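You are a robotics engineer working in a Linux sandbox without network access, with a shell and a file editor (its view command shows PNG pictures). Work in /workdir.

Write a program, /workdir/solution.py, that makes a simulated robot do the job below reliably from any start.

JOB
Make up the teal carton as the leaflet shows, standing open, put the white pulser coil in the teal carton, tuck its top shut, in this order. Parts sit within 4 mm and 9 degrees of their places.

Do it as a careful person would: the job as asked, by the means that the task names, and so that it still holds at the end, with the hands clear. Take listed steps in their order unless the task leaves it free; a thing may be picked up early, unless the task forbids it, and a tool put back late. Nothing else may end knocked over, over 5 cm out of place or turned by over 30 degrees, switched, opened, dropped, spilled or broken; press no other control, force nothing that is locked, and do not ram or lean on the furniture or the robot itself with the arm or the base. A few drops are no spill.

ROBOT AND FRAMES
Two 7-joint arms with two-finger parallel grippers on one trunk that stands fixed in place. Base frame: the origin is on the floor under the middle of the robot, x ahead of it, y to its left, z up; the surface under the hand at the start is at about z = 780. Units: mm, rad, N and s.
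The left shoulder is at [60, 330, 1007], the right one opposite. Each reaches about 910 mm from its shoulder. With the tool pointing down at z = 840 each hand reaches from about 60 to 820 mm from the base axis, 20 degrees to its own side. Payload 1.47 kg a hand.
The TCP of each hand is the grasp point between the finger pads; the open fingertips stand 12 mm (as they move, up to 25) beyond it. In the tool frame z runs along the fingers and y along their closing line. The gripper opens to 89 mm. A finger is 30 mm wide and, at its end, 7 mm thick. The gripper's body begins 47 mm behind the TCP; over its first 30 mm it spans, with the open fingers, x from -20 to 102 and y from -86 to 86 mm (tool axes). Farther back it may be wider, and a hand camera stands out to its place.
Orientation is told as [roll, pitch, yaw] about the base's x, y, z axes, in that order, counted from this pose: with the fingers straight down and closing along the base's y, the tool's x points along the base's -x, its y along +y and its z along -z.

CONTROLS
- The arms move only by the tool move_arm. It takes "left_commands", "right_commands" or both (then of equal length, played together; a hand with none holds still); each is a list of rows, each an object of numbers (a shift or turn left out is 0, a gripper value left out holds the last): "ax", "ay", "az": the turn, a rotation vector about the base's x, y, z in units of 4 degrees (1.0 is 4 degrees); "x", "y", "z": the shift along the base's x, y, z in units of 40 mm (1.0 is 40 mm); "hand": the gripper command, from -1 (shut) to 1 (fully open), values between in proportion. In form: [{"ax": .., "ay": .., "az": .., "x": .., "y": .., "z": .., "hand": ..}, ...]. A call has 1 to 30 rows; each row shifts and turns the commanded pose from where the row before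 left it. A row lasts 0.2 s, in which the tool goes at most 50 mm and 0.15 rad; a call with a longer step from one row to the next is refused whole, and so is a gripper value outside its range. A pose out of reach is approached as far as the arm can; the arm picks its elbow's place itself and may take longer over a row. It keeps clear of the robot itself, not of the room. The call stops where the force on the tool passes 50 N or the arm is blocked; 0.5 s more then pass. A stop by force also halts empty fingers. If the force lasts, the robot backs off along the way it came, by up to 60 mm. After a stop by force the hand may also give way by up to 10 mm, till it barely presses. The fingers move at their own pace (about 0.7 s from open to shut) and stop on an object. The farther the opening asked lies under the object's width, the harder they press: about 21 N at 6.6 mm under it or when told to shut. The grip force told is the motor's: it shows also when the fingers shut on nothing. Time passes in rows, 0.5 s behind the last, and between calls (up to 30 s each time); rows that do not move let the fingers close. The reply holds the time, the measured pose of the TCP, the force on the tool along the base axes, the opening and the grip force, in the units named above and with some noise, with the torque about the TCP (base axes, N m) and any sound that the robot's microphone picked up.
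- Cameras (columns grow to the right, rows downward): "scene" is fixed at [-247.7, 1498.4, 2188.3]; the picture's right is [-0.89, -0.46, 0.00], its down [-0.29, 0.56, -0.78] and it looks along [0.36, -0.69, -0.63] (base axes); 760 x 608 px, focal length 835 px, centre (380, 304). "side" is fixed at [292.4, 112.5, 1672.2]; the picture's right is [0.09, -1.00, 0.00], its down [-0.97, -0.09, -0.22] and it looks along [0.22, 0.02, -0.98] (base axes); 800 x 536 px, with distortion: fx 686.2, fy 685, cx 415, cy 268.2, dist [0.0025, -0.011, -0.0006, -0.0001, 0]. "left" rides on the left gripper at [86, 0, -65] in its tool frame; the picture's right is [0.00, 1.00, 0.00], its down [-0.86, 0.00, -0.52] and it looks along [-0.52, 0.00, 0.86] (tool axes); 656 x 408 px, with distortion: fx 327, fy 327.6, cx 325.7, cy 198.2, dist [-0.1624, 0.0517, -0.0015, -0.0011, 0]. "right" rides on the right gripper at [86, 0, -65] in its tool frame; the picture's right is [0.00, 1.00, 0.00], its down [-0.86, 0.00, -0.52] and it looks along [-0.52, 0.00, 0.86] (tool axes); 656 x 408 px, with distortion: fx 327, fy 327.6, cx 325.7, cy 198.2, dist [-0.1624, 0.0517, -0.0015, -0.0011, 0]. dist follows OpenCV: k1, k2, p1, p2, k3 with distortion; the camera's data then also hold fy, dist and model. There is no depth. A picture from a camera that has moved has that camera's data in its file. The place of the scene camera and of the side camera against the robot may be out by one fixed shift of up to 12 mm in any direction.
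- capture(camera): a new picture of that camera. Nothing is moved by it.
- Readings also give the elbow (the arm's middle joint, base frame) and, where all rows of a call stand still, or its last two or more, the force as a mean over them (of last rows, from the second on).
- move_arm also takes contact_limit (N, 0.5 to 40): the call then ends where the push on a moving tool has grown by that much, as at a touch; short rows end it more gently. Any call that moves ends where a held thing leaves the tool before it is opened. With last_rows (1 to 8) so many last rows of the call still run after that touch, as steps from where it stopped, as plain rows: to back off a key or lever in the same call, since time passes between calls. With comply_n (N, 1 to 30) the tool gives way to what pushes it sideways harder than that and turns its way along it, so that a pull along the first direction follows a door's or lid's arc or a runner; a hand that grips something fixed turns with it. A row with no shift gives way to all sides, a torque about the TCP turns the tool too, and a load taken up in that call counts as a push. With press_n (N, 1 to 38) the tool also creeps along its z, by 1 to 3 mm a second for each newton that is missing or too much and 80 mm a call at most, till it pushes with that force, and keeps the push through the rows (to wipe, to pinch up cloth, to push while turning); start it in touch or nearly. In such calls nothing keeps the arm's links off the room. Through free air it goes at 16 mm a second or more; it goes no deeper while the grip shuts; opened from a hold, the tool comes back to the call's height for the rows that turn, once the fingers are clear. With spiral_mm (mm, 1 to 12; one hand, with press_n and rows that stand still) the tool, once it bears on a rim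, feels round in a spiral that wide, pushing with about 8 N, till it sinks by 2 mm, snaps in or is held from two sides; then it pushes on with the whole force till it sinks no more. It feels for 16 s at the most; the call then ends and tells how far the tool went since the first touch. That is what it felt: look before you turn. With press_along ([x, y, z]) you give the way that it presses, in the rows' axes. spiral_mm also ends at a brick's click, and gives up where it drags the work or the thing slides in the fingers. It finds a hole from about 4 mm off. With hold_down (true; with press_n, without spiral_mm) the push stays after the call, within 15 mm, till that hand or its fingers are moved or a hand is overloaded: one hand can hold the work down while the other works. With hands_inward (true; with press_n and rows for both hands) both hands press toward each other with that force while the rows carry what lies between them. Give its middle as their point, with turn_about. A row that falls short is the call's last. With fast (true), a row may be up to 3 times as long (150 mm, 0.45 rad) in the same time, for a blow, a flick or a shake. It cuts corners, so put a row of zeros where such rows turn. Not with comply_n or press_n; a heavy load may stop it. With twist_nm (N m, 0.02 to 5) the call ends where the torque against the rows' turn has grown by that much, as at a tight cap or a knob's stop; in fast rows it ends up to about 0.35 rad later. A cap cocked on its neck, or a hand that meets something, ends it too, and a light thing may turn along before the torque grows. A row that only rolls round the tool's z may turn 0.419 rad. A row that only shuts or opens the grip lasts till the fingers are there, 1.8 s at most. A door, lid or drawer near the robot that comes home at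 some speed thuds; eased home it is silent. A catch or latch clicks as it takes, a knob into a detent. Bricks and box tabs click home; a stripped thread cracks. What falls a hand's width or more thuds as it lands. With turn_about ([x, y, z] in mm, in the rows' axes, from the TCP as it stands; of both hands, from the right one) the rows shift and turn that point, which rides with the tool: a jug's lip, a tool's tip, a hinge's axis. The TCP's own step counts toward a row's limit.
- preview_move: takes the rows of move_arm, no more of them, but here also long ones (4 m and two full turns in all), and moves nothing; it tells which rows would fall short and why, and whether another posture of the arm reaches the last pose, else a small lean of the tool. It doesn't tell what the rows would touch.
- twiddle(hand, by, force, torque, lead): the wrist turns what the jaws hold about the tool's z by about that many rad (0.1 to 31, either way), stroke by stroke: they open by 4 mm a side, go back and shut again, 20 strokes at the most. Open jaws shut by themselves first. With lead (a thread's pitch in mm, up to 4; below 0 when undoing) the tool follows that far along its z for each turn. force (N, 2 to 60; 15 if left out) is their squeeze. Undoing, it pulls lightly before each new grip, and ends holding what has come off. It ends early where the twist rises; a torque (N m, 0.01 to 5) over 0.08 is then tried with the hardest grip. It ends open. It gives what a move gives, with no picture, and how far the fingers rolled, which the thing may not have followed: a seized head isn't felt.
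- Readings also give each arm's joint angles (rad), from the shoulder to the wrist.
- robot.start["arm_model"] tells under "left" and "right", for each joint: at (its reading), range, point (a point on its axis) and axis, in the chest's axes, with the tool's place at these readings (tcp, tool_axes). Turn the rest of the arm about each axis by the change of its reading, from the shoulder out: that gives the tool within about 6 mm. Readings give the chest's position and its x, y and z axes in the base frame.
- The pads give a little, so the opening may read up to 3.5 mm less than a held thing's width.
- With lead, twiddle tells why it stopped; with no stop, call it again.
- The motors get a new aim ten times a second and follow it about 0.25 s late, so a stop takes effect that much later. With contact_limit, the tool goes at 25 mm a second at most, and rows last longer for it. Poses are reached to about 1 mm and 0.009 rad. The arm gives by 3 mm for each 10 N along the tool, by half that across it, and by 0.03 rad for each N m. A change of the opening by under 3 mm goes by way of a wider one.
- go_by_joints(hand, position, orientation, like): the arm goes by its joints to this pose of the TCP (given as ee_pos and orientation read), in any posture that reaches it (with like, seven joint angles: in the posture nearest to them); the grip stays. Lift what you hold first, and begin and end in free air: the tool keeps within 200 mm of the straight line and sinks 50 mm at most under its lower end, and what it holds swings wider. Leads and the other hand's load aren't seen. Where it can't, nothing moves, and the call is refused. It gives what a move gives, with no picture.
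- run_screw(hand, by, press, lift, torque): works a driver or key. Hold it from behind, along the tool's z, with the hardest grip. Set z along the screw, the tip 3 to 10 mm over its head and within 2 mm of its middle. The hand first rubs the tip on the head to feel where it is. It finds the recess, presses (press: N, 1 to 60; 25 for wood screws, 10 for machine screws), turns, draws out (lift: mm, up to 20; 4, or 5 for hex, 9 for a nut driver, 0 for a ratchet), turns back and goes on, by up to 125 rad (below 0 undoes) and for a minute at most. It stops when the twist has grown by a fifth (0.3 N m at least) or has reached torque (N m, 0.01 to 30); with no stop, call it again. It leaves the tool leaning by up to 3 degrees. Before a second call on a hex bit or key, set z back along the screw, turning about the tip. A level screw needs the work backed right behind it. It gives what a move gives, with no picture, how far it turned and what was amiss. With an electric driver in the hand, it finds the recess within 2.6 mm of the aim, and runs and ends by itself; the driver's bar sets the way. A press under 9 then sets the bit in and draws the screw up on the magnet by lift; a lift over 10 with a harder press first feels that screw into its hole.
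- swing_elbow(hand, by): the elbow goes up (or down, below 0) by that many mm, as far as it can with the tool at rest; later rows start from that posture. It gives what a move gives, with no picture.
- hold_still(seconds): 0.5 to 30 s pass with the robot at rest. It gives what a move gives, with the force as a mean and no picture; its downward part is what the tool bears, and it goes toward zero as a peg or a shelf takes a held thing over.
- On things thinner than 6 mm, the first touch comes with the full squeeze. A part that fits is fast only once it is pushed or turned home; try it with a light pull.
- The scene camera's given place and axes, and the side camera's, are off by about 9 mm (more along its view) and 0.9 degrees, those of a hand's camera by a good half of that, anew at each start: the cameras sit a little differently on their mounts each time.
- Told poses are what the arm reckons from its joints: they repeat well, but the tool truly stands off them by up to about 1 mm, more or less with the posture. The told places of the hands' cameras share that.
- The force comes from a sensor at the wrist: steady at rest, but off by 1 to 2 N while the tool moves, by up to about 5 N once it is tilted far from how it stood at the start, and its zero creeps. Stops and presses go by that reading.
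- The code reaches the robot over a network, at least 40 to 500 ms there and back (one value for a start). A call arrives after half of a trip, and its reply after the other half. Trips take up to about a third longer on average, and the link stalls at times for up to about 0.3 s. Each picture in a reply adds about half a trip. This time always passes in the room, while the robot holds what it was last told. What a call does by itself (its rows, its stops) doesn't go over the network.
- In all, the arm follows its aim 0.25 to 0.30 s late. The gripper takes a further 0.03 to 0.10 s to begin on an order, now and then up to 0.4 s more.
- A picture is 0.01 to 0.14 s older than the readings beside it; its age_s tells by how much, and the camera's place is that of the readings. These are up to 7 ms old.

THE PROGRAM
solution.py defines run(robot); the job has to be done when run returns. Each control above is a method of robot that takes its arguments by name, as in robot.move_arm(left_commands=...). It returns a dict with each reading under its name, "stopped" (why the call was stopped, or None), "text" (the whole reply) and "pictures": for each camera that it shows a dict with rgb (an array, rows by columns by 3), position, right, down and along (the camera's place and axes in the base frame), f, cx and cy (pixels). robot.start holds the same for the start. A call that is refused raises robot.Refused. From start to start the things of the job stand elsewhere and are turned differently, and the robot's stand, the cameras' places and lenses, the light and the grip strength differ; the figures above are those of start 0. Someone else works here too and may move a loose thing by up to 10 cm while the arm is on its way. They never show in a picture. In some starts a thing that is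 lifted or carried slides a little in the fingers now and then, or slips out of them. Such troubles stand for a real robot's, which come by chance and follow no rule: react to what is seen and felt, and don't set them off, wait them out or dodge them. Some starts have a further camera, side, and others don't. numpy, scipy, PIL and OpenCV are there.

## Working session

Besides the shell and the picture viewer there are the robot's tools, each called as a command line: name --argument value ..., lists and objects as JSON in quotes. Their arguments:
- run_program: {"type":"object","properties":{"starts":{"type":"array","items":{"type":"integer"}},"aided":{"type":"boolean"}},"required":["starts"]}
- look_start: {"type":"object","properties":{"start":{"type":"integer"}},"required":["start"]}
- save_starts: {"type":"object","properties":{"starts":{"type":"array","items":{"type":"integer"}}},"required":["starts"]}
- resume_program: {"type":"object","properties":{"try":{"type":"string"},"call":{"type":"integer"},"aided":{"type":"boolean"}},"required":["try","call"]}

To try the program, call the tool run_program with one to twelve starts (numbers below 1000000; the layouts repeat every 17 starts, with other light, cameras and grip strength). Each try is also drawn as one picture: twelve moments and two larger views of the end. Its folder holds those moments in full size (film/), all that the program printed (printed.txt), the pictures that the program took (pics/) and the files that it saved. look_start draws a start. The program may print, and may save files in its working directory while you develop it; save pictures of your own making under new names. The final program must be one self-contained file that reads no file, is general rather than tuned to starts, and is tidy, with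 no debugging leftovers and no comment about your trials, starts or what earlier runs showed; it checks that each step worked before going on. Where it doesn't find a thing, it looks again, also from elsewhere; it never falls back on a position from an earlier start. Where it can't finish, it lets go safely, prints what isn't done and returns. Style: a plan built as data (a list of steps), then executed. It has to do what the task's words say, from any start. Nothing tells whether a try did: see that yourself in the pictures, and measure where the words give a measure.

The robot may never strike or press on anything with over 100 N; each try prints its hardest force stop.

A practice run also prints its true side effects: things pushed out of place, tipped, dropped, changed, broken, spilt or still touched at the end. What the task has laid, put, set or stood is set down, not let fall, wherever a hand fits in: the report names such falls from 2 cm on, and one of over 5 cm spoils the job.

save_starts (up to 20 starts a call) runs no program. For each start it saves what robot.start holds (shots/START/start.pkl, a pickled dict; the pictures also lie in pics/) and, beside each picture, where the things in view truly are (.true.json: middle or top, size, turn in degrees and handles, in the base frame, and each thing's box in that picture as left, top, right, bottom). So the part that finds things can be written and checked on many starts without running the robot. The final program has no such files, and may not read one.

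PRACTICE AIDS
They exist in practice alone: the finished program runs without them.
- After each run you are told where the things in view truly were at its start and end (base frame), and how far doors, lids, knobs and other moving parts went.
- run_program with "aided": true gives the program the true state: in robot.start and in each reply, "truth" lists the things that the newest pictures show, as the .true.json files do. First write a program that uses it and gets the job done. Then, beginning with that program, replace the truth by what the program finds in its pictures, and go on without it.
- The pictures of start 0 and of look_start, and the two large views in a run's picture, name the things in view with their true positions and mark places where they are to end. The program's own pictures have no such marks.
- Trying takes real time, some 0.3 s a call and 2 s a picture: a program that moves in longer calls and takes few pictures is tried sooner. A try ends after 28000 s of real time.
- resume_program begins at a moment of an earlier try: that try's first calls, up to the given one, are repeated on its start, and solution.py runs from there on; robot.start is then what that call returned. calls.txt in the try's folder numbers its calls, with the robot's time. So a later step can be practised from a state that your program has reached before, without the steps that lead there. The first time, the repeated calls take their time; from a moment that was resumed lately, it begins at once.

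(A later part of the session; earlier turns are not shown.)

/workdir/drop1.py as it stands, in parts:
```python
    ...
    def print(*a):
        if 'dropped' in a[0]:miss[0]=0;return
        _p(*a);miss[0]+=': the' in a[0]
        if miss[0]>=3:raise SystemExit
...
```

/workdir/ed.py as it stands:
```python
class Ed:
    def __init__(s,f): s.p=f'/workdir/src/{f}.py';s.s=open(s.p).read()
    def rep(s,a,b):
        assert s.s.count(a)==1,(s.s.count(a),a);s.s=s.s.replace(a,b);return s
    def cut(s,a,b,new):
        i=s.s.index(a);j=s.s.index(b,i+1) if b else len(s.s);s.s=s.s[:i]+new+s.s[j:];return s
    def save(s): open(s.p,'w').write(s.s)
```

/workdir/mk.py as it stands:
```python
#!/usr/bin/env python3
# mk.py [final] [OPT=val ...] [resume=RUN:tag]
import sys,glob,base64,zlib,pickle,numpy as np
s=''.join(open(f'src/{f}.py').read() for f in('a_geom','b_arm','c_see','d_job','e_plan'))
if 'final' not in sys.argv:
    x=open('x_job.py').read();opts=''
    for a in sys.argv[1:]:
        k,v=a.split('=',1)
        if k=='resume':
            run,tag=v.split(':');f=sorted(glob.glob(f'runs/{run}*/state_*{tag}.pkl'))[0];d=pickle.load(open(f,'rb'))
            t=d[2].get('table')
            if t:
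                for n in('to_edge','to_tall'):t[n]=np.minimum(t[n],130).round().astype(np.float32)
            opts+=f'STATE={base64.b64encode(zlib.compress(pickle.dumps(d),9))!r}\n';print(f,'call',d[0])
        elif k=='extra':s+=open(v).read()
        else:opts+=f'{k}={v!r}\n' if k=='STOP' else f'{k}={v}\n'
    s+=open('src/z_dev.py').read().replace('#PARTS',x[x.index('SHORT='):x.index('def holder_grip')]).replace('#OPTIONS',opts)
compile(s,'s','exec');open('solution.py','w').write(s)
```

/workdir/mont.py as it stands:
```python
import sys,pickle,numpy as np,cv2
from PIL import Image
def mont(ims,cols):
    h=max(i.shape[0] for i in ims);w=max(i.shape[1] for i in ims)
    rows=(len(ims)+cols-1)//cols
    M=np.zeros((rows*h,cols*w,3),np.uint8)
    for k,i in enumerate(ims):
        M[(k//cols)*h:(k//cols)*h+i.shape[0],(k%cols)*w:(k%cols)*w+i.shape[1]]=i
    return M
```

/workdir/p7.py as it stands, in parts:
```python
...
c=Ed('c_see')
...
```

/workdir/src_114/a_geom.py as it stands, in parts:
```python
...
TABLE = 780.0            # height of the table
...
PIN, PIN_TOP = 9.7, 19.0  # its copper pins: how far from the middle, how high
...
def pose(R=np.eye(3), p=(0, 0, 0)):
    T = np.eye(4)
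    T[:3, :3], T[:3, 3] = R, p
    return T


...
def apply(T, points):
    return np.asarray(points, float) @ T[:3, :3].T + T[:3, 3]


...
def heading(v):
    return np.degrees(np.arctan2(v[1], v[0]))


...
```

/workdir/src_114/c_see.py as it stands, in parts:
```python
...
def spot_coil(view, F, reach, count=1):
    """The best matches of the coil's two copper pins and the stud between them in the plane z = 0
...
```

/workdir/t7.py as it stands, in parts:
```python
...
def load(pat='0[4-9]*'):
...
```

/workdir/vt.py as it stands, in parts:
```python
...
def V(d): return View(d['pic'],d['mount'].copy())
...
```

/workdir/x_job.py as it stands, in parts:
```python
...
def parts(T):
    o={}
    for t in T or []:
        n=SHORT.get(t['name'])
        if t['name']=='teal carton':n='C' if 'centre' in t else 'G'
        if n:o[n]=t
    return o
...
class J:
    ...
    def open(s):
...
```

```bash
cd /workdir && python3 - <<'EOF'
from ed import Ed
Ed('d_job').rep('''            score, F = spot_coil(view, pose(p=place), 30)[0]
            if score > 0.14:
                self.coil = F
                return True''','''            score, F = spot_coil(view, pose(p=place), 42)[0]
            if score > 0.14:
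                self.coil = F
                return True''').save()
EOF
cat > t63.py <<'EOF'
from vt import *
for n in (17,19,21):
    d=pickle.load(open(f'runs/115_start89/d_{n:04d}_survey.pkl','rb'));s,F=spot_coil(V(d),pose(p=(525,102,TABLE+PIN_TOP)),42)[0];print(s,F[:3,3],heading(F[:3,0]))
# false scores in close views round other places
for r in ('115_start82','115_start76','114_start82','106_start69'):
    for f in sorted(glob.glob(f'runs/{r}/d_*_survey.pkl'))[5:]:
        d=pickle.load(open(f,'rb'));p=apply(d['right'],[25,0,160 if r[:3]=='115' else 135]);c=parts(d['truth']).get('coil')
        if abs(p[2]-799)>8:continue
        p[2]=799;s,F=spot_coil(V(d),pose(p=p),42)[0];print(r,f[-15:-11],p[:2].round(),'%.2f'%s,F[:2,3],c and c['centre'][:2])
EOF
python3 t63.py
```

```text
0.0934344008564949 [533.7 125.3 799. ] 102.0
0.30666929483413696 [533.7 125.  799. ] 102.0
0.04896791651844978 [550.3 115.7 799. ] 45.0
115_start82 0017 [529.  20.] 0.02 [539.9  20.5] [573.0, -77.0]
115_start82 0019 [531.  19.] 0.02 [540.7  19.1] [573.0, -77.0]
115_start82 0021 [530.  20.] 0.02 [567.   22.9] [573.0, -77.0]
115_start82 0023 [520.  52.] 0.02 [538.4  13.9] [573.0, -77.0]
115_start82 0025 [518.  53.] 0.03 [541.2  18.9] [573.0, -77.0]
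115_start82 0027 [520.  53.] 0.03 [539.7  21.7] [573.0, -77.0]
115_start82 0029 [569. -77.] 0.40 [573.3 -76.9] [573.0, -77.0]
115_start76 0017 [596. -92.] 0.39 [598.9 -92.3] [598.0, -93.0]
114_start82 0017 [529.  18.] 0.02 [539.4  21.1] [573.0, -77.0]
114_start82 0019 [518.  53.] 0.03 [540.7  19.9] [573.0, -77.0]
114_start82 0021 [568. -78.] 0.44 [573.  -77.1] [573.0, -77.0]
106_start69 0017 [482.  59.] 0.02 [485.9  57.6] [534.0, -44.0]
106_start69 0019 [535. -45.] 0.47 [534.6 -44.3] [534.0, -44.0]
```

```bash
cd /workdir && rm -rf src_116 && cp -r src src_116 && ./mk.py final && wc -l solution.py && python3 -m pyflakes solution.py 2>&1 | head; grep -n -i "truth\|pickle\|open(" solution.py
```

```text
1630 solution.py
python3.13: No module named pyflakes
```

run_program --starts '[90,91,92,93,94,95,96,97,98,99,100,106]'

```text
start 90: the program ran to its end; ended at 376 s after 226 calls; force stops 0; side effects: none; picture: runs/116_start90/film.png
truly, at the start (base frame, mm): white pulser coil middle [491.0, 32.0, 790.0], turned 44.0 degrees; teal carton top [547.0, 83.0, 819.0], turned -178.0 degrees; top tuck middle [500.0, 175.0, 802.0], turned to 0.0 degrees (shut 90.0, open 0.0); top lid middle [501.0, 147.0, 802.0], turned to 0.0 degrees (shut 90.0, open 0.0); top far-side dust flap middle [544.0, 136.0, 800.0], turned to 0.0 degrees (shut 90.0, open 0.0); carton panel middle [502.0, 103.0, 802.0], turned to 6.0 degrees (shut 0.0, open 90.0); back box flap middle [565.0, -294.0, 915.0], turned to -18.0 degrees (shut 90.0, open -18.0); side panel middle [502.0, 103.0, 799.0], turned to 6.0 degrees (shut 0.0, open 90.0); carton panel middle [546.0, 104.0, 800.0], turned to 6.0 degrees (shut 0.0, open 90.0); blank rest middle [527.0, 103.0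, 789.0], turned -88.0 degrees; bottom label-side dust flap middle [502.0, 70.0, 799.0], turned to -0.0 degrees (shut 90.0, open 0.0); left box flap middle [456.0, -380.0, 912.0], turned to -18.0 degrees (shut 90.0, open -18.0); sealed carton middle [495.0, -333.0, 850.0], turned 0.0 degrees; bottom far-side dust flap middle [548.0, 72.0, 799.0], turned to 0.0 degrees (shut 90.0, open 0.0); bottom tuck middle [548.0, 32.0, 796.0], turned to -0.0 degrees (shut 90.0, open 0.0); bottom lid middle [547.0, 59.0, 796.0], turned to -0.0 degrees (shut 90.0, open 0.0)
truly, at the end (base frame, mm): teal carton middle [526.0, -97.0, 803.0], turned -97.0 degrees; white pulser coil middle [549.0, -100.0, 792.0], turned -98.0 degrees; teal carton top [548.0, -100.0, 783.0], turned -97.0 degrees; blank rest middle [528.0, 103.0, 789.0], turned -89.0 degrees; top far-side dust flap middle [550.0, -89.0, 825.0], turned to 89.3 degrees (shut 90.0, open 0.0); carton panel middle [550.0, -78.0, 803.0], turned to 89.6 degrees (shut 0.0, open 90.0); top lid middle [548.0, -100.0, 826.0], turned to 90.0 degrees (shut 90.0, open 0.0); top tuck middle [528.0, -98.0, 819.0], turned to 98.8 degrees (shut 90.0, open 0.0); carton panel middle [570.0, -103.0, 803.0], turned to 89.6 degrees (shut 0.0, open 90.0); side panel middle [545.0, -122.0, 803.0], turned to 89.6 degrees (shut 0.0, open 90.0); bottom far-side dust flap middle [548.0, -89.0, 781.0], turned to 89.3 degrees (shut 90.0, open 0.0); carton leaflet middle [742.0, -26.0, 913.0], turned -88.0 degrees; bottom tuck middle [568.0, -102.0, 787.0], turned to 101.9 degrees (shut 90.0, open 0.0); bottom lid middle [548.0, -100.0, 780.0], turned to 90.0 degrees (shut 90.0, open 0.0); back box flap middle [565.0, -294.0, 915.0], turned to -18.0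 degrees (shut 90.0, open -18.0); bottom label-side dust flap middle [548.0, -111.0, 781.0], turned to 89.4 degrees (shut 90.0, open 0.0)
truly, parts that move: top tuck turns from 90 (shut) to 0 (open) degrees: 0 at the start, 0 to 98.8 on the way, 98.8 at the end; top lid turns from 90 (shut) to 0 (open) degrees: 0 at the start, -89.8 to 90 on the way, 90 at the end; top far-side dust flap turns from 90 (shut) to 0 (open) degrees: 0 at the start, 0 to 95 on the way, 89.3 at the end; carton panel turns from 0 (shut) to 90 (open) degrees: 6 at the start, 6 to 6 on the way, 6 at the end; back box flap turns from 90 (shut) to -18 (open) degrees: -18 at the start, -18 to -18 on the way, -18 at the end; side panel turns from 0 (shut) to 90 (open) degrees: 6 at the start, 6 to 133.2 on the way, 89.6 at the end; carton panel turns from 0 (shut) to 90 (open) degrees: 6 at the start, 6 to 6 on the way, 6 at the end; bottom label-side dust flap turns from 90 (shut) to 0 (open) degrees: -0 at the start, -0 to 94.4 on the way, 89.4 at the end
The coil is in the carton, and the carton is shut.

start 91: the program ran to its end; ended at 406 s after 227 calls; force stops 0; side effects: none; picture: runs/116_start91/film.png
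truly, at the start (base frame, mm): white pulser coil middle [583.0, 18.0, 790.0], turned 40.0 degrees; teal carton top [516.0, 143.0, 819.0], turned 150.0 degrees; back box flap middle [565.0, -194.0, 915.0], turned to -18.0 degrees (shut 90.0, open -18.0); left box flap middle [456.0, -280.0, 912.0], turned to -18.0 degrees (shut 90.0, open -18.0); sealed carton middle [495.0, -233.0, 850.0], turned 0.0 degrees; sealed carton middle [542.0, -233.0, 850.0], turned 0.0 degrees; sealed carton middle [495.0, -280.0, 850.0], turned 0.0 degrees; sealed carton middle [588.0, -233.0, 850.0], turned 0.0 degrees; sealed carton middle [542.0, -280.0, 850.0], turned 0.0 degrees; sealed carton middle [635.0, -233.0, 850.0], turned 0.0 degrees; sealed carton middle [588.0, -280.0, 850.0], turned 0.0 degrees; sealed carton middle [495.0, -326.0, 850.0], turned 0.0 degrees; sealed carton middle [542.0, -326.0, 850.0], turned 0.0 degrees; full outer box middle [565.0, -280.0, 830.0], turned 0.0 degrees; right box flap middle [674.0, -280.0, 912.0], turned to -18.0 degrees (shut 90.0, open -18.0); front box flap middle [565.0, -366.0, 915.0], turned to -18.0 degrees (shut 90.0, open -18.0)
truly, at the end (base frame, mm): teal carton middle [452.0, -19.0, 803.0], turned -70.0 degrees; white pulser coil middle [471.0, -12.0, 792.0], turned -67.0 degrees; teal carton top [473.0, -12.0, 783.0], turned -70.0 degrees; blank rest middle [510.0, 170.0, 789.0], turned -120.0 degrees; top far-side dust flap middle [470.0, 0.0, 825.0], turned to 89.3 degrees (shut 90.0, open 0.0); carton panel middle [465.0, 10.0, 803.0], turned to 92.0 degrees (shut 0.0, open 90.0); top lid middle [472.0, -10.0, 826.0], turned to 90.0 degrees (shut 90.0, open 0.0); top label-side dust flap middle [475.0, -22.0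, 825.0], turned to 90.6 degrees (shut 90.0, open 0.0); top tuck middle [453.0, -17.0, 819.0], turned to 98.1 degrees (shut 90.0, open 0.0); carton panel middle [493.0, -2.0, 803.0], turned to 92.0 degrees (shut 0.0, open 90.0); side panel middle [480.0, -32.0, 803.0], turned to 92.0 degrees (shut 0.0, open 90.0); bottom far-side dust flap middle [468.0, -1.0, 781.0], turned to 89.3 degrees (shut 90.0, open 0.0); bottom tuck middle [492.0, -5.0, 787.0], turned to 100.3 degrees (shut 90.0, open 0.0); bottom lid middle [473.0, -12.0, 780.0], turned to 90.0 degrees (shut 90.0, open 0.0); bottom label-side dust flap middle [477.0, -21.0, 781.0], turned to 89.4 degrees (shut 90.0, open 0.0); back box flap middle [565.0, -194.0, 915.0], turned to -18.0 degrees (shut 90.0, open -18.0)
truly, parts that move: back box flap turns from 90 (shut) to -18 (open) degrees: -18 at the start, -18 to -18 on the way, -18 at the end; left box flap turns from 90 (shut) to -18 (open) degrees: -18 at the start, -18 to -18 on the way, -18 at the end; right box flap turns from 90 (shut) to -18 (open) degrees: -18 at the start, -18 to -18 on the way, -18 at the end; front box flap turns from 90 (shut) to -18 (open) degrees: -18 at the start, -18 to -18 on the way, -18 at the end; bottom label-side dust flap turns from 90 (shut) to 0 (open) degrees: -0 at the start, -0 to 91 on the way, 89.4 at the end; bottom tuck turns from 90 (shut) to 0 (open) degrees: -0 at the start, -0 to 100.4 on the way, 100.3 at the end; bottom lid turns from 90 (shut) to 0 (open) degrees: -0 at the start, -57.5 to 90 on the way, 90 at the end; bottom far-side dust flap turns from 90 (shut) to 0 (open) degrees: 0 at the start, 0 to 89.4 on the way, 89.3 at the end
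The coil is in the carton, and the carton is shut.

start 92: the program ran to its end; ended at 345 s after 220 calls; force stops 0; side effects: none; picture: runs/116_start92/film.png
truly, at the start (base frame, mm): white pulser coil middle [592.0, -78.0, 790.0], turned 136.0 degrees; teal carton top [508.0, 138.0, 819.0], turned -113.0 degrees; top tuck middle [406.0, 133.0, 802.0], turned to 0.0 degrees (shut 90.0, open 0.0); top far-side dust flap middle [459.0, 157.0, 800.0], turned to 0.0 degrees (shut 90.0, open 0.0); top lid middle [431.0, 123.0, 802.0], turned to 0.0 degrees (shut 90.0, open 0.0); carton panel middle [489.0, 146.0, 800.0], turned to 6.0 degrees (shut 0.0, open 90.0); carton panel middle [472.0, 105.0, 802.0], turned to 6.0 degrees (shut 0.0, open 90.0); blank rest middle [482.0, 128.0, 789.0], turned -23.0 degrees; bottom far-side dust flap middle [519.0, 134.0, 799.0], turned to 0.0 degrees (shut 90.0, open 0.0); bottom lid middle [530.0, 129.0, 796.0], turned to -0.0 degrees (shut 90.0, open 0.0); bottom label-side dust flap middle [502.0, 92.0, 799.0], turned to -0.0 degrees (shut 90.0, open 0.0); back box flap middle [784.0, -127.0, 915.0], turned to -18.0 degrees (shut 90.0, open -18.0); bottom tuck middle [556.0, 118.0, 796.0], turned to -0.0 degrees (shut 90.0, open 0.0); left box flap middle [768.0, -264.0, 912.0], turned to -18.0 degrees (shut 90.0, open -18.0); sealed carton middle [763.0, -204.0, 850.0], turned 45.0 degrees; sealed carton middle [796.0, -171.0, 850.0], turned 45.0 degrees
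truly, at the end (base frame, mm): teal carton middle [541.0, 56.0, 803.0], turned -77.0 degrees; white pulser coil middle [562.0, 63.0, 792.0], turned 106.0 degrees; teal carton top [563.0, 61.0, 783.0], turned -77.0 degrees; blank rest middle [482.0, 128.0, 789.0], turned -23.0 degrees; top far-side dust flap middle [561.0, 72.0, 825.0], turned to 89.3 degrees (shut 90.0, open 0.0); carton panel middle [558.0, 83.0, 803.0], turned to 90.9 degrees (shut 0.0, open 90.0); top lid middle [562.0, 61.0, 826.0], turned to 90.0 degrees (shut 90.0, open 0.0); top label-side dust flap middle [564.0, 50.0, 825.0], turned to 91.2 degrees (shut 90.0, open 0.0); top tuck middle [543.0, 57.0, 819.0], turned to 98.4 degrees (shut 90.0, open 0.0); carton panel middle [584.0, 66.0, 803.0], turned to 90.9 degrees (shut 0.0, open 90.0); side panel middle [567.0, 39.0, 803.0], turned to 90.9 degrees (shut 0.0, open 90.0); bottom far-side dust flap middle [559.0, 72.0, 781.0], turned to 89.3 degrees (shut 90.0, open 0.0); bottom tuck middle [582.0, 65.0, 787.0], turned to 103.9 degrees (shut 90.0, open 0.0); bottom lid middle [563.0, 61.0, 780.0], turned to 90.0 degrees (shut 90.0, open 0.0); bottom label-side dust flap middle [566.0, 50.0, 781.0], turned to 89.3 degrees (shut 90.0, open 0.0); carton leaflet middle [753.0, 154.0, 913.0], turned -47.0 degrees
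truly, parts that move: top tuck turns from 90 (shut) to 0 (open) degrees: 0 at the start, 0 to 98.4 on the way, 98.4 at the end; top far-side dust flap turns from 90 (shut) to 0 (open) degrees: 0 at the start, 0 to 100 on the way, 89.3 at the end; top lid turns from 90 (shut) to 0 (open) degrees: 0 at the start, -95 to 90 on the way, 90 at the end; carton panel turns from 0 (shut) to 90 (open) degrees: 6 at the start, 6 to 6 on the way, 6 at the end; carton panel turns from 0 (shut) to 90 (open) degrees: 6 at the start, 6 to 6 on the way, 6 at the end; bottom far-side dust flap turns from 90 (shut) to 0 (open) degrees: 0 at the start, 0 to 95.3 on the way, 89.3 at the end; bottom lid turns from 90 (shut) to 0 (open) degrees: -0 at the start, -61.3 to 90 on the way, 90 at the end; bottom label-side dust flap turns from 90 (shut) to 0 (open) degrees: -0 at the start, -0 to 96.4 on the way, 89.3 at the end
The coil is in the carton, and the carton is shut.

start 93: the program ran to its end; ended at 359 s after 235 calls; force stops 0; side effects: none; picture: runs/116_start93/film.png
truly, at the start (base frame, mm): white pulser coil middle [598.0, -93.0, 790.0], turned -67.0 degrees; teal carton top [558.0, -6.0, 819.0], turned 156.0 degrees; back box flap middle [565.0, -344.0, 915.0], turned to -18.0 degrees (shut 90.0, open -18.0); left box flap middle [456.0, -430.0, 912.0], turned to -18.0 degrees (shut 90.0, open -18.0); sealed carton middle [495.0, -383.0, 850.0], turned 0.0 degrees; sealed carton middle [542.0, -383.0, 850.0], turned 0.0 degrees; sealed carton middle [495.0, -430.0, 850.0], turned 0.0 degrees; sealed carton middle [588.0, -383.0, 850.0], turned 0.0 degrees; sealed carton middle [542.0, -430.0, 850.0], turned 0.0 degrees; sealed carton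 middle [635.0, -383.0, 850.0], turned 0.0 degrees; sealed carton middle [588.0, -430.0, 850.0], turned 0.0 degrees; sealed carton middle [495.0, -476.0, 850.0], turned 0.0 degrees; bottom tuck middle [537.0, -53.0, 796.0], turned to -0.0 degrees (shut 90.0, open 0.0); right box flap middle [674.0, -430.0, 912.0], turned to -18.0 degrees (shut 90.0, open -18.0); sealed carton middle [542.0, -476.0, 850.0], turned 0.0 degrees; full outer box middle [565.0, -430.0, 830.0], turned 0.0 degrees
truly, at the end (base frame, mm): teal carton middle [458.0, 115.0, 803.0], turned -76.0 degrees; white pulser coil middle [478.0, 120.0, 792.0], turned -78.0 degrees; teal carton top [479.0, 120.0, 783.0], turned -76.0 degrees; top far-side dust flap middle [478.0, 131.0, 825.0], turned to 89.3 degrees (shut 90.0, open 0.0); top lid middle [480.0, 119.0, 826.0], turned to 90.0 degrees (shut 90.0, open 0.0); carton panel middle [474.0, 141.0, 803.0], turned to 88.0 degrees (shut 0.0, open 90.0); top tuck middle [460.0, 114.0, 819.0], turned to 99.7 degrees (shut 90.0, open 0.0); carton panel middle [502.0, 124.0, 803.0], turned to 88.0 degrees (shut 0.0, open 90.0); side panel middle [485.0, 98.0, 803.0], turned to 88.0 degrees (shut 0.0, open 90.0); bottom far-side dust flap middle [475.0, 130.0, 781.0], turned to 89.4 degrees (shut 90.0, open 0.0); bottom tuck middle [499.0, 125.0, 787.0], turned to 103.3 degrees (shut 90.0, open 0.0); bottom lid middle [479.0, 120.0, 780.0], turned to 90.0 degrees (shut 90.0, open 0.0); bottom label-side dust flap middle [484.0, 109.0, 781.0], turned to 89.3 degrees (shut 90.0, open 0.0); blank rest middle [549.0, 20.0, 789.0], turned -114.0 degrees; carton leaflet middle [747.0, -65.0, 913.0], turned -88.0 degrees
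truly, parts that move: back box flap turns from 90 (shut) to -18 (open) degrees: -18 at the start, -18 to -18 on the way, -18 at the end; left box flap turns from 90 (shut) to -18 (open) degrees: -18 at the start, -18 to -18 on the way, -18 at the end; bottom tuck turns from 90 (shut) to 0 (open) degrees: -0 at the start, -0 to 103.3 on the way, 103.3 at the end; right box flap turns from 90 (shut) to -18 (open) degrees: -18 at the start, -18 to -18 on the way, -18 at the end; front box flap turns from 90 (shut) to -18 (open) degrees: -18 at the start, -18 to -18 on the way, -18 at the end; bottom label-side dust flap turns from 90 (shut) to 0 (open) degrees: -0 at the start, -0 to 91.5 on the way, 89.3 at the end; carton panel turns from 0 (shut) to 90 (open) degrees: 6 at the start, 6 to 6 on the way, 6 at the end; side panel turns from 0 (shut) to 90 (open) degrees: 6 at the start, 6 to 90.2 on the way, 88 at the end
The coil is in the carton, and the carton is shut.

start 94: the program ran to its end; ended at 413 s after 255 calls; force stops 0; side effects: none; picture: runs/116_start94/film.png
truly, at the start (base frame, mm): white pulser coil middle [530.0, 56.0, 790.0], turned 94.0 degrees; teal carton top [571.0, 212.0, 819.0], turned 171.0 degrees; back box flap middle [565.0, -194.0, 915.0], turned to -18.0 degrees (shut 90.0, open -18.0); left box flap middle [456.0, -280.0, 912.0], turned to -18.0 degrees (shut 90.0, open -18.0); sealed carton middle [495.0, -233.0, 850.0], turned 0.0 degrees; sealed carton middle [542.0, -233.0, 850.0], turned 0.0 degrees; sealed carton middle [588.0, -233.0, 850.0], turned 0.0 degrees; sealed carton middle [495.0, -280.0, 850.0], turned 0.0 degrees; sealed carton middle [542.0, -280.0, 850.0], turned 0.0 degrees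; sealed carton middle [635.0, -233.0, 850.0], turned 0.0 degrees; carton panel middle [531.0, 239.0, 802.0], turned to 6.0 degrees (shut 0.0, open 90.0); top lid middle [538.0, 283.0, 802.0], turned to 0.0 degrees (shut 90.0, open 0.0); sealed carton middle [588.0, -280.0, 850.0], turned 0.0 degrees; right box flap middle [674.0, -280.0, 912.0], turned to -18.0 degrees (shut 90.0, open -18.0); side panel middle [531.0, 239.0, 799.0], turned to 6.0 degrees (shut 0.0, open 90.0); top tuck middle [542.0, 311.0, 802.0], turned to 0.0 degrees (shut 90.0, open 0.0)
truly, at the end (base frame, mm): teal carton middle [458.0, 125.0, 803.0], turned -66.0 degrees; white pulser coil middle [479.0, 134.0, 792.0], turned 117.0 degrees; teal carton top [479.0, 134.0, 783.0], turned -66.0 degrees; top far-side dust flap middle [475.0, 144.0, 825.0], turned to 89.3 degrees (shut 90.0, open 0.0); top lid middle [479.0, 133.0, 826.0], turned to 90.0 degrees (shut 90.0, open 0.0); carton panel middle [470.0, 154.0, 803.0], turned to 89.2 degrees (shut 0.0, open 90.0); top tuck middle [461.0, 125.0, 819.0], turned to 100.5 degrees (shut 90.0, open 0.0); carton panel middle [499.0, 143.0, 803.0], turned to 89.2 degrees (shut 0.0, open 90.0); side panel middle [488.0, 113.0, 803.0], turned to 89.2 degrees (shut 0.0, open 90.0); bottom far-side dust flap middle [473.0, 143.0, 781.0], turned to 89.4 degrees (shut 90.0, open 0.0); blank rest middle [555.0, 235.0, 789.0], turned -99.0 degrees; bottom tuck middle [497.0, 142.0, 787.0], turned to 102.7 degrees (shut 90.0, open 0.0); bottom lid middle [479.0, 134.0, 780.0], turned to 90.0 degrees (shut 90.0, open 0.0); bottom label-side dust flap middle [484.0, 124.0, 781.0], turned to 89.3 degrees (shut 90.0, open 0.0); carton leaflet middle [744.0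, 62.0, 913.0], turned -92.0 degrees; back box flap middle [565.0, -194.0, 915.0], turned to -18.0 degrees (shut 90.0, open -18.0)
truly, parts that move: back box flap turns from 90 (shut) to -18 (open) degrees: -18 at the start, -18 to -18 on the way, -18 at the end; left box flap turns from 90 (shut) to -18 (open) degrees: -18 at the start, -18 to -18 on the way, -18 at the end; carton panel turns from 0 (shut) to 90 (open) degrees: 6 at the start, 6 to 6 on the way, 6 at the end; top lid turns from 90 (shut) to 0 (open) degrees: 0 at the start, -91.2 to 90 on the way, 90 at the end; right box flap turns from 90 (shut) to -18 (open) degrees: -18 at the start, -18 to -18 on the way, -18 at the end; side panel turns from 0 (shut) to 90 (open) degrees: 6 at the start, 6 to 96.3 on the way, 89.2 at the end; top tuck turns from 90 (shut) to 0 (open) degrees: 0 at the start, 0 to 100.5 on the way, 100.5 at the end; front box flap turns from 90 (shut) to -18 (open) degrees: -18 at the start, -18 to -18 on the way, -18 at the end
tuck the bottom shut: the tuck does not point at the slot
The coil is in the carton, and the carton is shut.

start 95: the program ran to its end; ended at 369 s after 248 calls; force stops 0; side effects: none; picture: runs/116_start95/film.png
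truly, at the start (base frame, mm): white pulser coil middle [540.0, 52.0, 790.0], turned 23.0 degrees; teal carton top [554.0, 163.0, 819.0], turned 170.0 degrees; top tuck middle [527.0, 262.0, 802.0], turned to 0.0 degrees (shut 90.0, open 0.0); top lid middle [522.0, 235.0, 802.0], turned to 0.0 degrees (shut 90.0, open 0.0); carton panel middle [514.0, 191.0, 802.0], turned to 6.0 degrees (shut 0.0, open 90.0); back box flap middle [565.0, -244.0, 915.0], turned to -18.0 degrees (shut 90.0, open -18.0); top far-side dust flap middle [562.0, 215.0, 800.0], turned to 0.0 degrees (shut 90.0, open 0.0); bottom label-side dust flap middle [507.0, 160.0, 799.0], turned to -0.0 degrees (shut 90.0, open 0.0); carton panel middle [558.0, 183.0, 800.0], turned to 6.0 degrees (shut 0.0, open 90.0); blank rest middle [539.0, 187.0, 789.0], turned -100.0 degrees; left box flap middle [456.0, -330.0, 912.0], turned to -18.0 degrees (shut 90.0, open -18.0); bottom far-side dust flap middle [553.0, 151.0, 799.0], turned to 0.0 degrees (shut 90.0, open 0.0); sealed carton middle [495.0, -283.0, 850.0], turned 0.0 degrees; bottom lid middle [549.0, 140.0, 796.0], turned to -0.0 degrees (shut 90.0, open 0.0); bottom tuck middle [544.0, 112.0, 796.0], turned to -0.0 degrees (shut 90.0, open 0.0); sealed carton middle [542.0, -283.0, 850.0], turned 0.0 degrees
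truly, at the end (base frame, mm): teal carton middle [451.0, -65.0, 803.0], turned -78.0 degrees; white pulser coil middle [472.0, -60.0, 792.0], turned -78.0 degrees; teal carton top [472.0, -60.0, 783.0], turned -78.0 degrees; top far-side dust flap middle [471.0, -48.0, 825.0], turned to 89.3 degrees (shut 90.0, open 0.0); carton panel middle [468.0, -38.0, 803.0], turned to 91.0 degrees (shut 0.0, open 90.0); top lid middle [472.0, -59.0, 826.0], turned to 90.0 degrees (shut 90.0, open 0.0); top tuck middle [453.0, -63.0, 819.0], turned to 99.7 degrees (shut 90.0, open 0.0); carton panel middle [494.0, -54.0, 803.0], turned to 91.0 degrees (shut 0.0, open 90.0); blank rest middle [539.0, 187.0, 789.0], turned -100.0 degrees; bottom far-side dust flap middle [469.0, -49.0, 781.0], turned to 89.3 degrees (shut 90.0, open 0.0); side panel middle [477.0, -81.0, 803.0], turned to 91.0 degrees (shut 0.0, open 90.0); bottom tuck middle [492.0, -56.0, 787.0], turned to 100.9 degrees (shut 90.0, open 0.0); bottom lid middle [473.0, -60.0, 780.0], turned to 90.0 degrees (shut 90.0, open 0.0); bottom label-side dust flap middle [476.0, -70.0, 781.0], turned to 89.4 degrees (shut 90.0, open 0.0); back box flap middle [565.0, -244.0, 915.0], turned to -18.0 degrees (shut 90.0, open -18.0); sealed carton middle [495.0, -283.0, 850.0], turned 0.0 degrees
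truly, parts that move: top tuck turns from 90 (shut) to 0 (open) degrees: 0 at the start, 0 to 99.7 on the way, 99.7 at the end; top lid turns from 90 (shut) to 0 (open) degrees: 0 at the start, -90.5 to 90 on the way, 90 at the end; carton panel turns from 0 (shut) to 90 (open) degrees: 6 at the start, 6 to 6 on the way, 6 at the end; back box flap turns from 90 (shut) to -18 (open) degrees: -18 at the start, -18 to -18 on the way, -18 at the end; top far-side dust flap turns from 90 (shut) to 0 (open) degrees: 0 at the start, 0 to 94.2 on the way, 89.3 at the end; bottom label-side dust flap turns from 90 (shut) to 0 (open) degrees: -0 at the start, -0 to 91 on the way, 89.4 at the end; carton panel turns from 0 (shut) to 90 (open) degrees: 6 at the start, 6 to 6 on the way, 6 at the end; left box flap turns from 90 (shut) to -18 (open) degrees: -18 at the start, -18 to -18 on the way, -18 at the end
pick up the coil: the coil has been moved
The coil is in the carton, and the carton is shut.

start 96: the program ran to its end; ended at 400 s after 224 calls; force stops 0; side effects: none; picture: runs/116_start96/film.png
truly, at the start (base frame, mm): white pulser coil middle [555.0, 56.0, 790.0], turned -36.0 degrees; teal carton top [545.0, 194.0, 819.0], turned 148.0 degrees; back box flap middle [565.0, -194.0, 915.0], turned to -18.0 degrees (shut 90.0, open -18.0); left box flap middle [456.0, -280.0, 912.0], turned to -18.0 degrees (shut 90.0, open -18.0); sealed carton middle [495.0, -233.0, 850.0], turned 0.0 degrees; sealed carton middle [542.0, -233.0, 850.0], turned 0.0 degrees; sealed carton middle [495.0, -280.0, 850.0], turned 0.0 degrees; sealed carton middle [588.0, -233.0, 850.0], turned 0.0 degrees; sealed carton middle [542.0, -280.0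, 850.0], turned 0.0 degrees; bottom label-side dust flap middle [500.0, 208.0, 799.0], turned to -0.0 degrees (shut 90.0, open 0.0); carton panel middle [519.0, 235.0, 802.0], turned to 6.0 degrees (shut 0.0, open 90.0); side panel middle [518.0, 235.0, 799.0], turned to 6.0 degrees (shut 0.0, open 90.0); top lid middle [542.0, 273.0, 802.0], turned to 0.0 degrees (shut 90.0, open 0.0); sealed carton middle [495.0, -326.0, 850.0], turned 0.0 degrees; bottom tuck middle [518.0, 150.0, 796.0], turned to -0.0 degrees (shut 90.0, open 0.0); top tuck middle [556.0, 296.0, 802.0], turned to 0.0 degrees (shut 90.0, open 0.0)
truly, at the end (base frame, mm): teal carton middle [453.0, 93.0, 803.0], turned -67.0 degrees; white pulser coil middle [474.0, 103.0, 792.0], turned -67.0 degrees; teal carton top [474.0, 102.0, 783.0], turned -67.0 degrees; top far-side dust flap middle [470.0, 112.0, 825.0], turned to 89.3 degrees (shut 90.0, open 0.0); carton panel middle [465.0, 122.0, 803.0], turned to 89.5 degrees (shut 0.0, open 90.0); top lid middle [474.0, 101.0, 826.0], turned to 90.0 degrees (shut 90.0, open 0.0); top tuck middle [455.0, 94.0, 819.0], turned to 99.9 degrees (shut 90.0, open 0.0); blank rest middle [540.0, 222.0, 789.0], turned -122.0 degrees; carton panel middle [494.0, 110.0, 803.0], turned to 89.5 degrees (shut 0.0, open 90.0); bottom far-side dust flap middle [468.0, 111.0, 781.0], turned to 89.4 degrees (shut 90.0, open 0.0); side panel middle [483.0, 81.0, 803.0], turned to 89.5 degrees (shut 0.0, open 90.0); bottom tuck middle [492.0, 110.0, 787.0], turned to 102.8 degrees (shut 90.0, open 0.0); bottom lid middle [474.0, 102.0, 780.0], turned to 90.0 degrees (shut 90.0, open 0.0); bottom label-side dust flap middle [479.0, 92.0, 781.0], turned to 89.3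 degrees (shut 90.0, open 0.0); carton leaflet middle [738.0, 54.0, 913.0], turned -88.0 degrees; back box flap middle [565.0, -194.0, 915.0], turned to -18.0 degrees (shut 90.0, open -18.0)
truly, parts that move: back box flap turns from 90 (shut) to -18 (open) degrees: -18 at the start, -18 to -18 on the way, -18 at the end; left box flap turns from 90 (shut) to -18 (open) degrees: -18 at the start, -18 to -18 on the way, -18 at the end; bottom label-side dust flap turns from 90 (shut) to 0 (open) degrees: -0 at the start, -0 to 93.5 on the way, 89.3 at the end; carton panel turns from 0 (shut) to 90 (open) degrees: 6 at the start, 6 to 6 on the way, 6 at the end; side panel turns from 0 (shut) to 90 (open) degrees: 6 at the start, 6 to 132.6 on the way, 89.5 at the end; top lid turns from 90 (shut) to 0 (open) degrees: 0 at the start, -89.3 to 90 on the way, 90 at the end; bottom tuck turns from 90 (shut) to 0 (open) degrees: -0 at the start, -0 to 102.8 on the way, 102.8 at the end; top tuck turns from 90 (shut) to 0 (open) degrees: 0 at the start, 0 to 99.9 on the way, 99.9 at the end
The coil is in the carton, and the carton is shut.

start 97: the program ran to its end; ended at 419 s after 272 calls; force stops 0; side effects: none; picture: runs/116_start97/film.png
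truly, at the start (base frame, mm): white pulser coil middle [489.0, -49.0, 790.0], turned 49.0 degrees; teal carton top [577.0, 66.0, 819.0], turned -156.0 degrees; top tuck middle [499.0, 132.0, 802.0], turned to 0.0 degrees (shut 90.0, open 0.0); top lid middle [511.0, 107.0, 802.0], turned to 0.0 degrees (shut 90.0, open 0.0); top far-side dust flap middle [555.0, 113.0, 800.0], turned to 0.0 degrees (shut 90.0, open 0.0); carton panel middle [529.0, 66.0, 802.0], turned to 6.0 degrees (shut 0.0, open 90.0); side panel middle [529.0, 66.0, 799.0], turned to 6.0 degrees (shut 0.0, open 90.0); carton panel middle [569.0, 85.0, 800.0], turned to 6.0 degrees (shut 0.0, open 90.0); blank rest middle [552.0, 77.0, 789.0], turned -66.0 degrees; bottom label-side dust flap middle [541.0, 36.0, 799.0], turned to -0.0 degrees (shut 90.0, open 0.0); bottom far-side dust flap middle [583.0, 56.0, 799.0], turned to 0.0 degrees (shut 90.0, open 0.0); bottom lid middle [587.0, 44.0, 796.0], turned to -0.0 degrees (shut 90.0, open 0.0); bottom tuck middle [599.0, 19.0, 796.0], turned to -0.0 degrees (shut 90.0, open 0.0); back box flap middle [565.0, -344.0, 915.0], turned to -18.0 degrees (shut 90.0, open -18.0); left box flap middle [456.0, -430.0, 912.0], turned to -18.0 degrees (shut 90.0, open -18.0); sealed carton middle [495.0, -383.0, 850.0], turned 0.0 degrees
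truly, at the end (base frame, mm): teal carton middle [535.0, -135.0, 803.0], turned -99.0 degrees; white pulser coil middle [592.0, -83.0, 792.0], turned 49.0 degrees; teal carton top [557.0, -138.0, 783.0], turned -99.0 degrees; left box flap middle [456.0, -430.0, 912.0], turned to -18.0 degrees (shut 90.0, open -18.0); back box flap middle [565.0, -344.0, 915.0], turned to -18.0 degrees (shut 90.0, open -18.0); sealed carton middle [495.0, -383.0, 850.0], turned 0.0 degrees; sealed carton middle [495.0, -430.0, 850.0], turned 0.0 degrees; sealed carton middle [542.0, -383.0, 850.0], turned 0.0 degrees; sealed carton middle [542.0, -430.0, 850.0], turned 0.0 degrees; sealed carton middle [495.0, -476.0, 850.0], turned 0.0 degrees; sealed carton middle [588.0, -383.0, 850.0], turned 0.0 degrees; front box flap middle [565.0, -516.0, 915.0], turned to -18.0 degrees (shut 90.0, open -18.0); top label-side dust flap middle [551.0, -168.0, 832.0], turned to -42.6 degrees (shut 90.0, open 0.0); sealed carton middle [542.0, -476.0, 850.0], turned 0.0 degrees; full outer box middle [565.0, -430.0, 830.0], turned 0.0 degrees; right box flap middle [674.0, -430.0, 912.0], turned to -18.0 degrees (shut 90.0, open -18.0)
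truly, parts that move: top tuck turns from 90 (shut) to 0 (open) degrees: 0 at the start, 0 to 94 on the way, 66.3 at the end; top lid turns from 90 (shut) to 0 (open) degrees: 0 at the start, -95 to 0.2 on the way, -63.2 at the end; top far-side dust flap turns from 90 (shut) to 0 (open) degrees: 0 at the start, 0 to 0 on the way, 0 at the end; carton panel turns from 0 (shut) to 90 (open) degrees: 6 at the start, 6 to 6 on the way, 6 at the end; side panel turns from 0 (shut) to 90 (open) degrees: 6 at the start, 6 to 133.2 on the way, 88 at the end; carton panel turns from 0 (shut) to 90 (open) degrees: 6 at the start, 6 to 6 on the way, 6 at the end; bottom label-side dust flap turns from 90 (shut) to 0 (open) degrees: -0 at the start, -0 to 91.4 on the way, 91.4 at the end; bottom far-side dust flap turns from 90 (shut) to 0 (open) degrees: 0 at the start, 0 to 89.4 on the way, 89.4 at the end
pick up the coil: the coil has been moved
pick up the coil: the right hand has lost its load
find the coil: the coil is not in sight
find the coil: the coil is not in sight
find the coil: the coil is not in sight
find the coil: the coil is not in sight
find the coil: the coil is not in sight
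Not done: pick up the coil, put the coil in, centre the coil, steady the carton, fold the top dust flaps, tuck the top shut, let go

start 98: the program ran to its end; ended at 377 s after 233 calls; force stops 0; side effects: none; picture: runs/116_start98/film.png
truly, at the start (base frame, mm): white pulser coil middle [581.0, 37.0, 790.0], turned -74.0 degrees; teal carton top [557.0, 170.0, 819.0], turned 151.0 degrees; top lid middle [549.0, 248.0, 802.0], turned to 0.0 degrees (shut 90.0, open 0.0); carton panel middle [528.0, 209.0, 802.0], turned to 6.0 degrees (shut 0.0, open 90.0); top tuck middle [563.0, 272.0, 802.0], turned to 0.0 degrees (shut 90.0, open 0.0); side panel middle [528.0, 209.0, 799.0], turned to 6.0 degrees (shut 0.0, open 90.0); bottom label-side dust flap middle [511.0, 181.0, 799.0], turned to -0.0 degrees (shut 90.0, open 0.0); top far-side dust flap middle [581.0, 217.0, 800.0], turned to 0.0 degrees (shut 90.0, open 0.0); carton panel middle [567.0, 188.0, 800.0], turned to 6.0 degrees (shut 0.0, open 90.0); blank rest middle [550.0, 197.0, 789.0], turned -119.0 degrees; bottom far-side dust flap middle [552.0, 159.0, 799.0], turned to 0.0 degrees (shut 90.0, open 0.0); bottom lid middle [545.0, 149.0, 796.0], turned to -0.0 degrees (shut 90.0, open 0.0); bottom tuck middle [532.0, 124.0, 796.0], turned to -0.0 degrees (shut 90.0, open 0.0); back box flap middle [565.0, -244.0, 915.0], turned to -18.0 degrees (shut 90.0, open -18.0); left box flap middle [456.0, -330.0, 912.0], turned to -18.0 degrees (shut 90.0, open -18.0); sealed carton middle [495.0, -283.0, 850.0], turned 0.0 degrees
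truly, at the end (base frame, mm): teal carton middle [498.0, -51.0, 803.0], turned -71.0 degrees; white pulser coil middle [519.0, -45.0, 792.0], turned 109.0 degrees; teal carton top [519.0, -44.0, 783.0], turned -71.0 degrees; top far-side dust flap middle [517.0, -34.0, 825.0], turned to 89.3 degrees (shut 90.0, open 0.0); carton panel middle [512.0, -24.0, 803.0], turned to 88.0 degrees (shut 0.0, open 90.0); top lid middle [520.0, -45.0, 826.0], turned to 90.0 degrees (shut 90.0, open 0.0); top tuck middle [502.0, -52.0, 819.0], turned to 105.1 degrees (shut 90.0, open 0.0); blank rest middle [550.0, 197.0, 789.0], turned -119.0 degrees; carton panel middle [541.0, -38.0, 803.0], turned to 88.0 degrees (shut 0.0, open 90.0); bottom far-side dust flap middle [515.0, -35.0, 781.0], turned to 89.3 degrees (shut 90.0, open 0.0); side panel middle [527.0, -66.0, 803.0], turned to 88.0 degrees (shut 0.0, open 90.0); bottom tuck middle [539.0, -37.0, 787.0], turned to 99.0 degrees (shut 90.0, open 0.0); bottom lid middle [520.0, -44.0, 780.0], turned to 90.0 degrees (shut 90.0, open 0.0); bottom label-side dust flap middle [525.0, -55.0, 781.0], turned to 89.4 degrees (shut 90.0, open 0.0); back box flap middle [565.0, -244.0, 915.0], turned to -18.0 degrees (shut 90.0, open -18.0); sealed carton middle [542.0, -283.0, 850.0], turned 0.0 degrees
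truly, parts that move: top lid turns from 90 (shut) to 0 (open) degrees: 0 at the start, -87.1 to 90 on the way, 90 at the end; carton panel turns from 0 (shut) to 90 (open) degrees: 6 at the start, 6 to 6 on the way, 6 at the end; top tuck turns from 90 (shut) to 0 (open) degrees: 0 at the start, 0 to 108.3 on the way, 105.1 at the end; side panel turns from 0 (shut) to 90 (open) degrees: 6 at the start, 6 to 133.1 on the way, 88 at the end; bottom label-side dust flap turns from 90 (shut) to 0 (open) degrees: -0 at the start, -0 to 90.4 on the way, 89.4 at the end; top far-side dust flap turns from 90 (shut) to 0 (open) degrees: 0 at the start, 0 to 99.8 on the way, 89.3 at the end; carton panel turns from 0 (shut) to 90 (open) degrees: 6 at the start, 6 to 6 on the way, 6 at the end; bottom far-side dust flap turns from 90 (shut) to 0 (open) degrees: 0 at the start, 0 to 96.1 on the way, 89.3 at the end
The coil is in the carton, and the carton is shut.

start 99: the program ran to its end; ended at 587 s after 301 calls; force stops 0; side effects: none; picture: runs/116_start99/film.png
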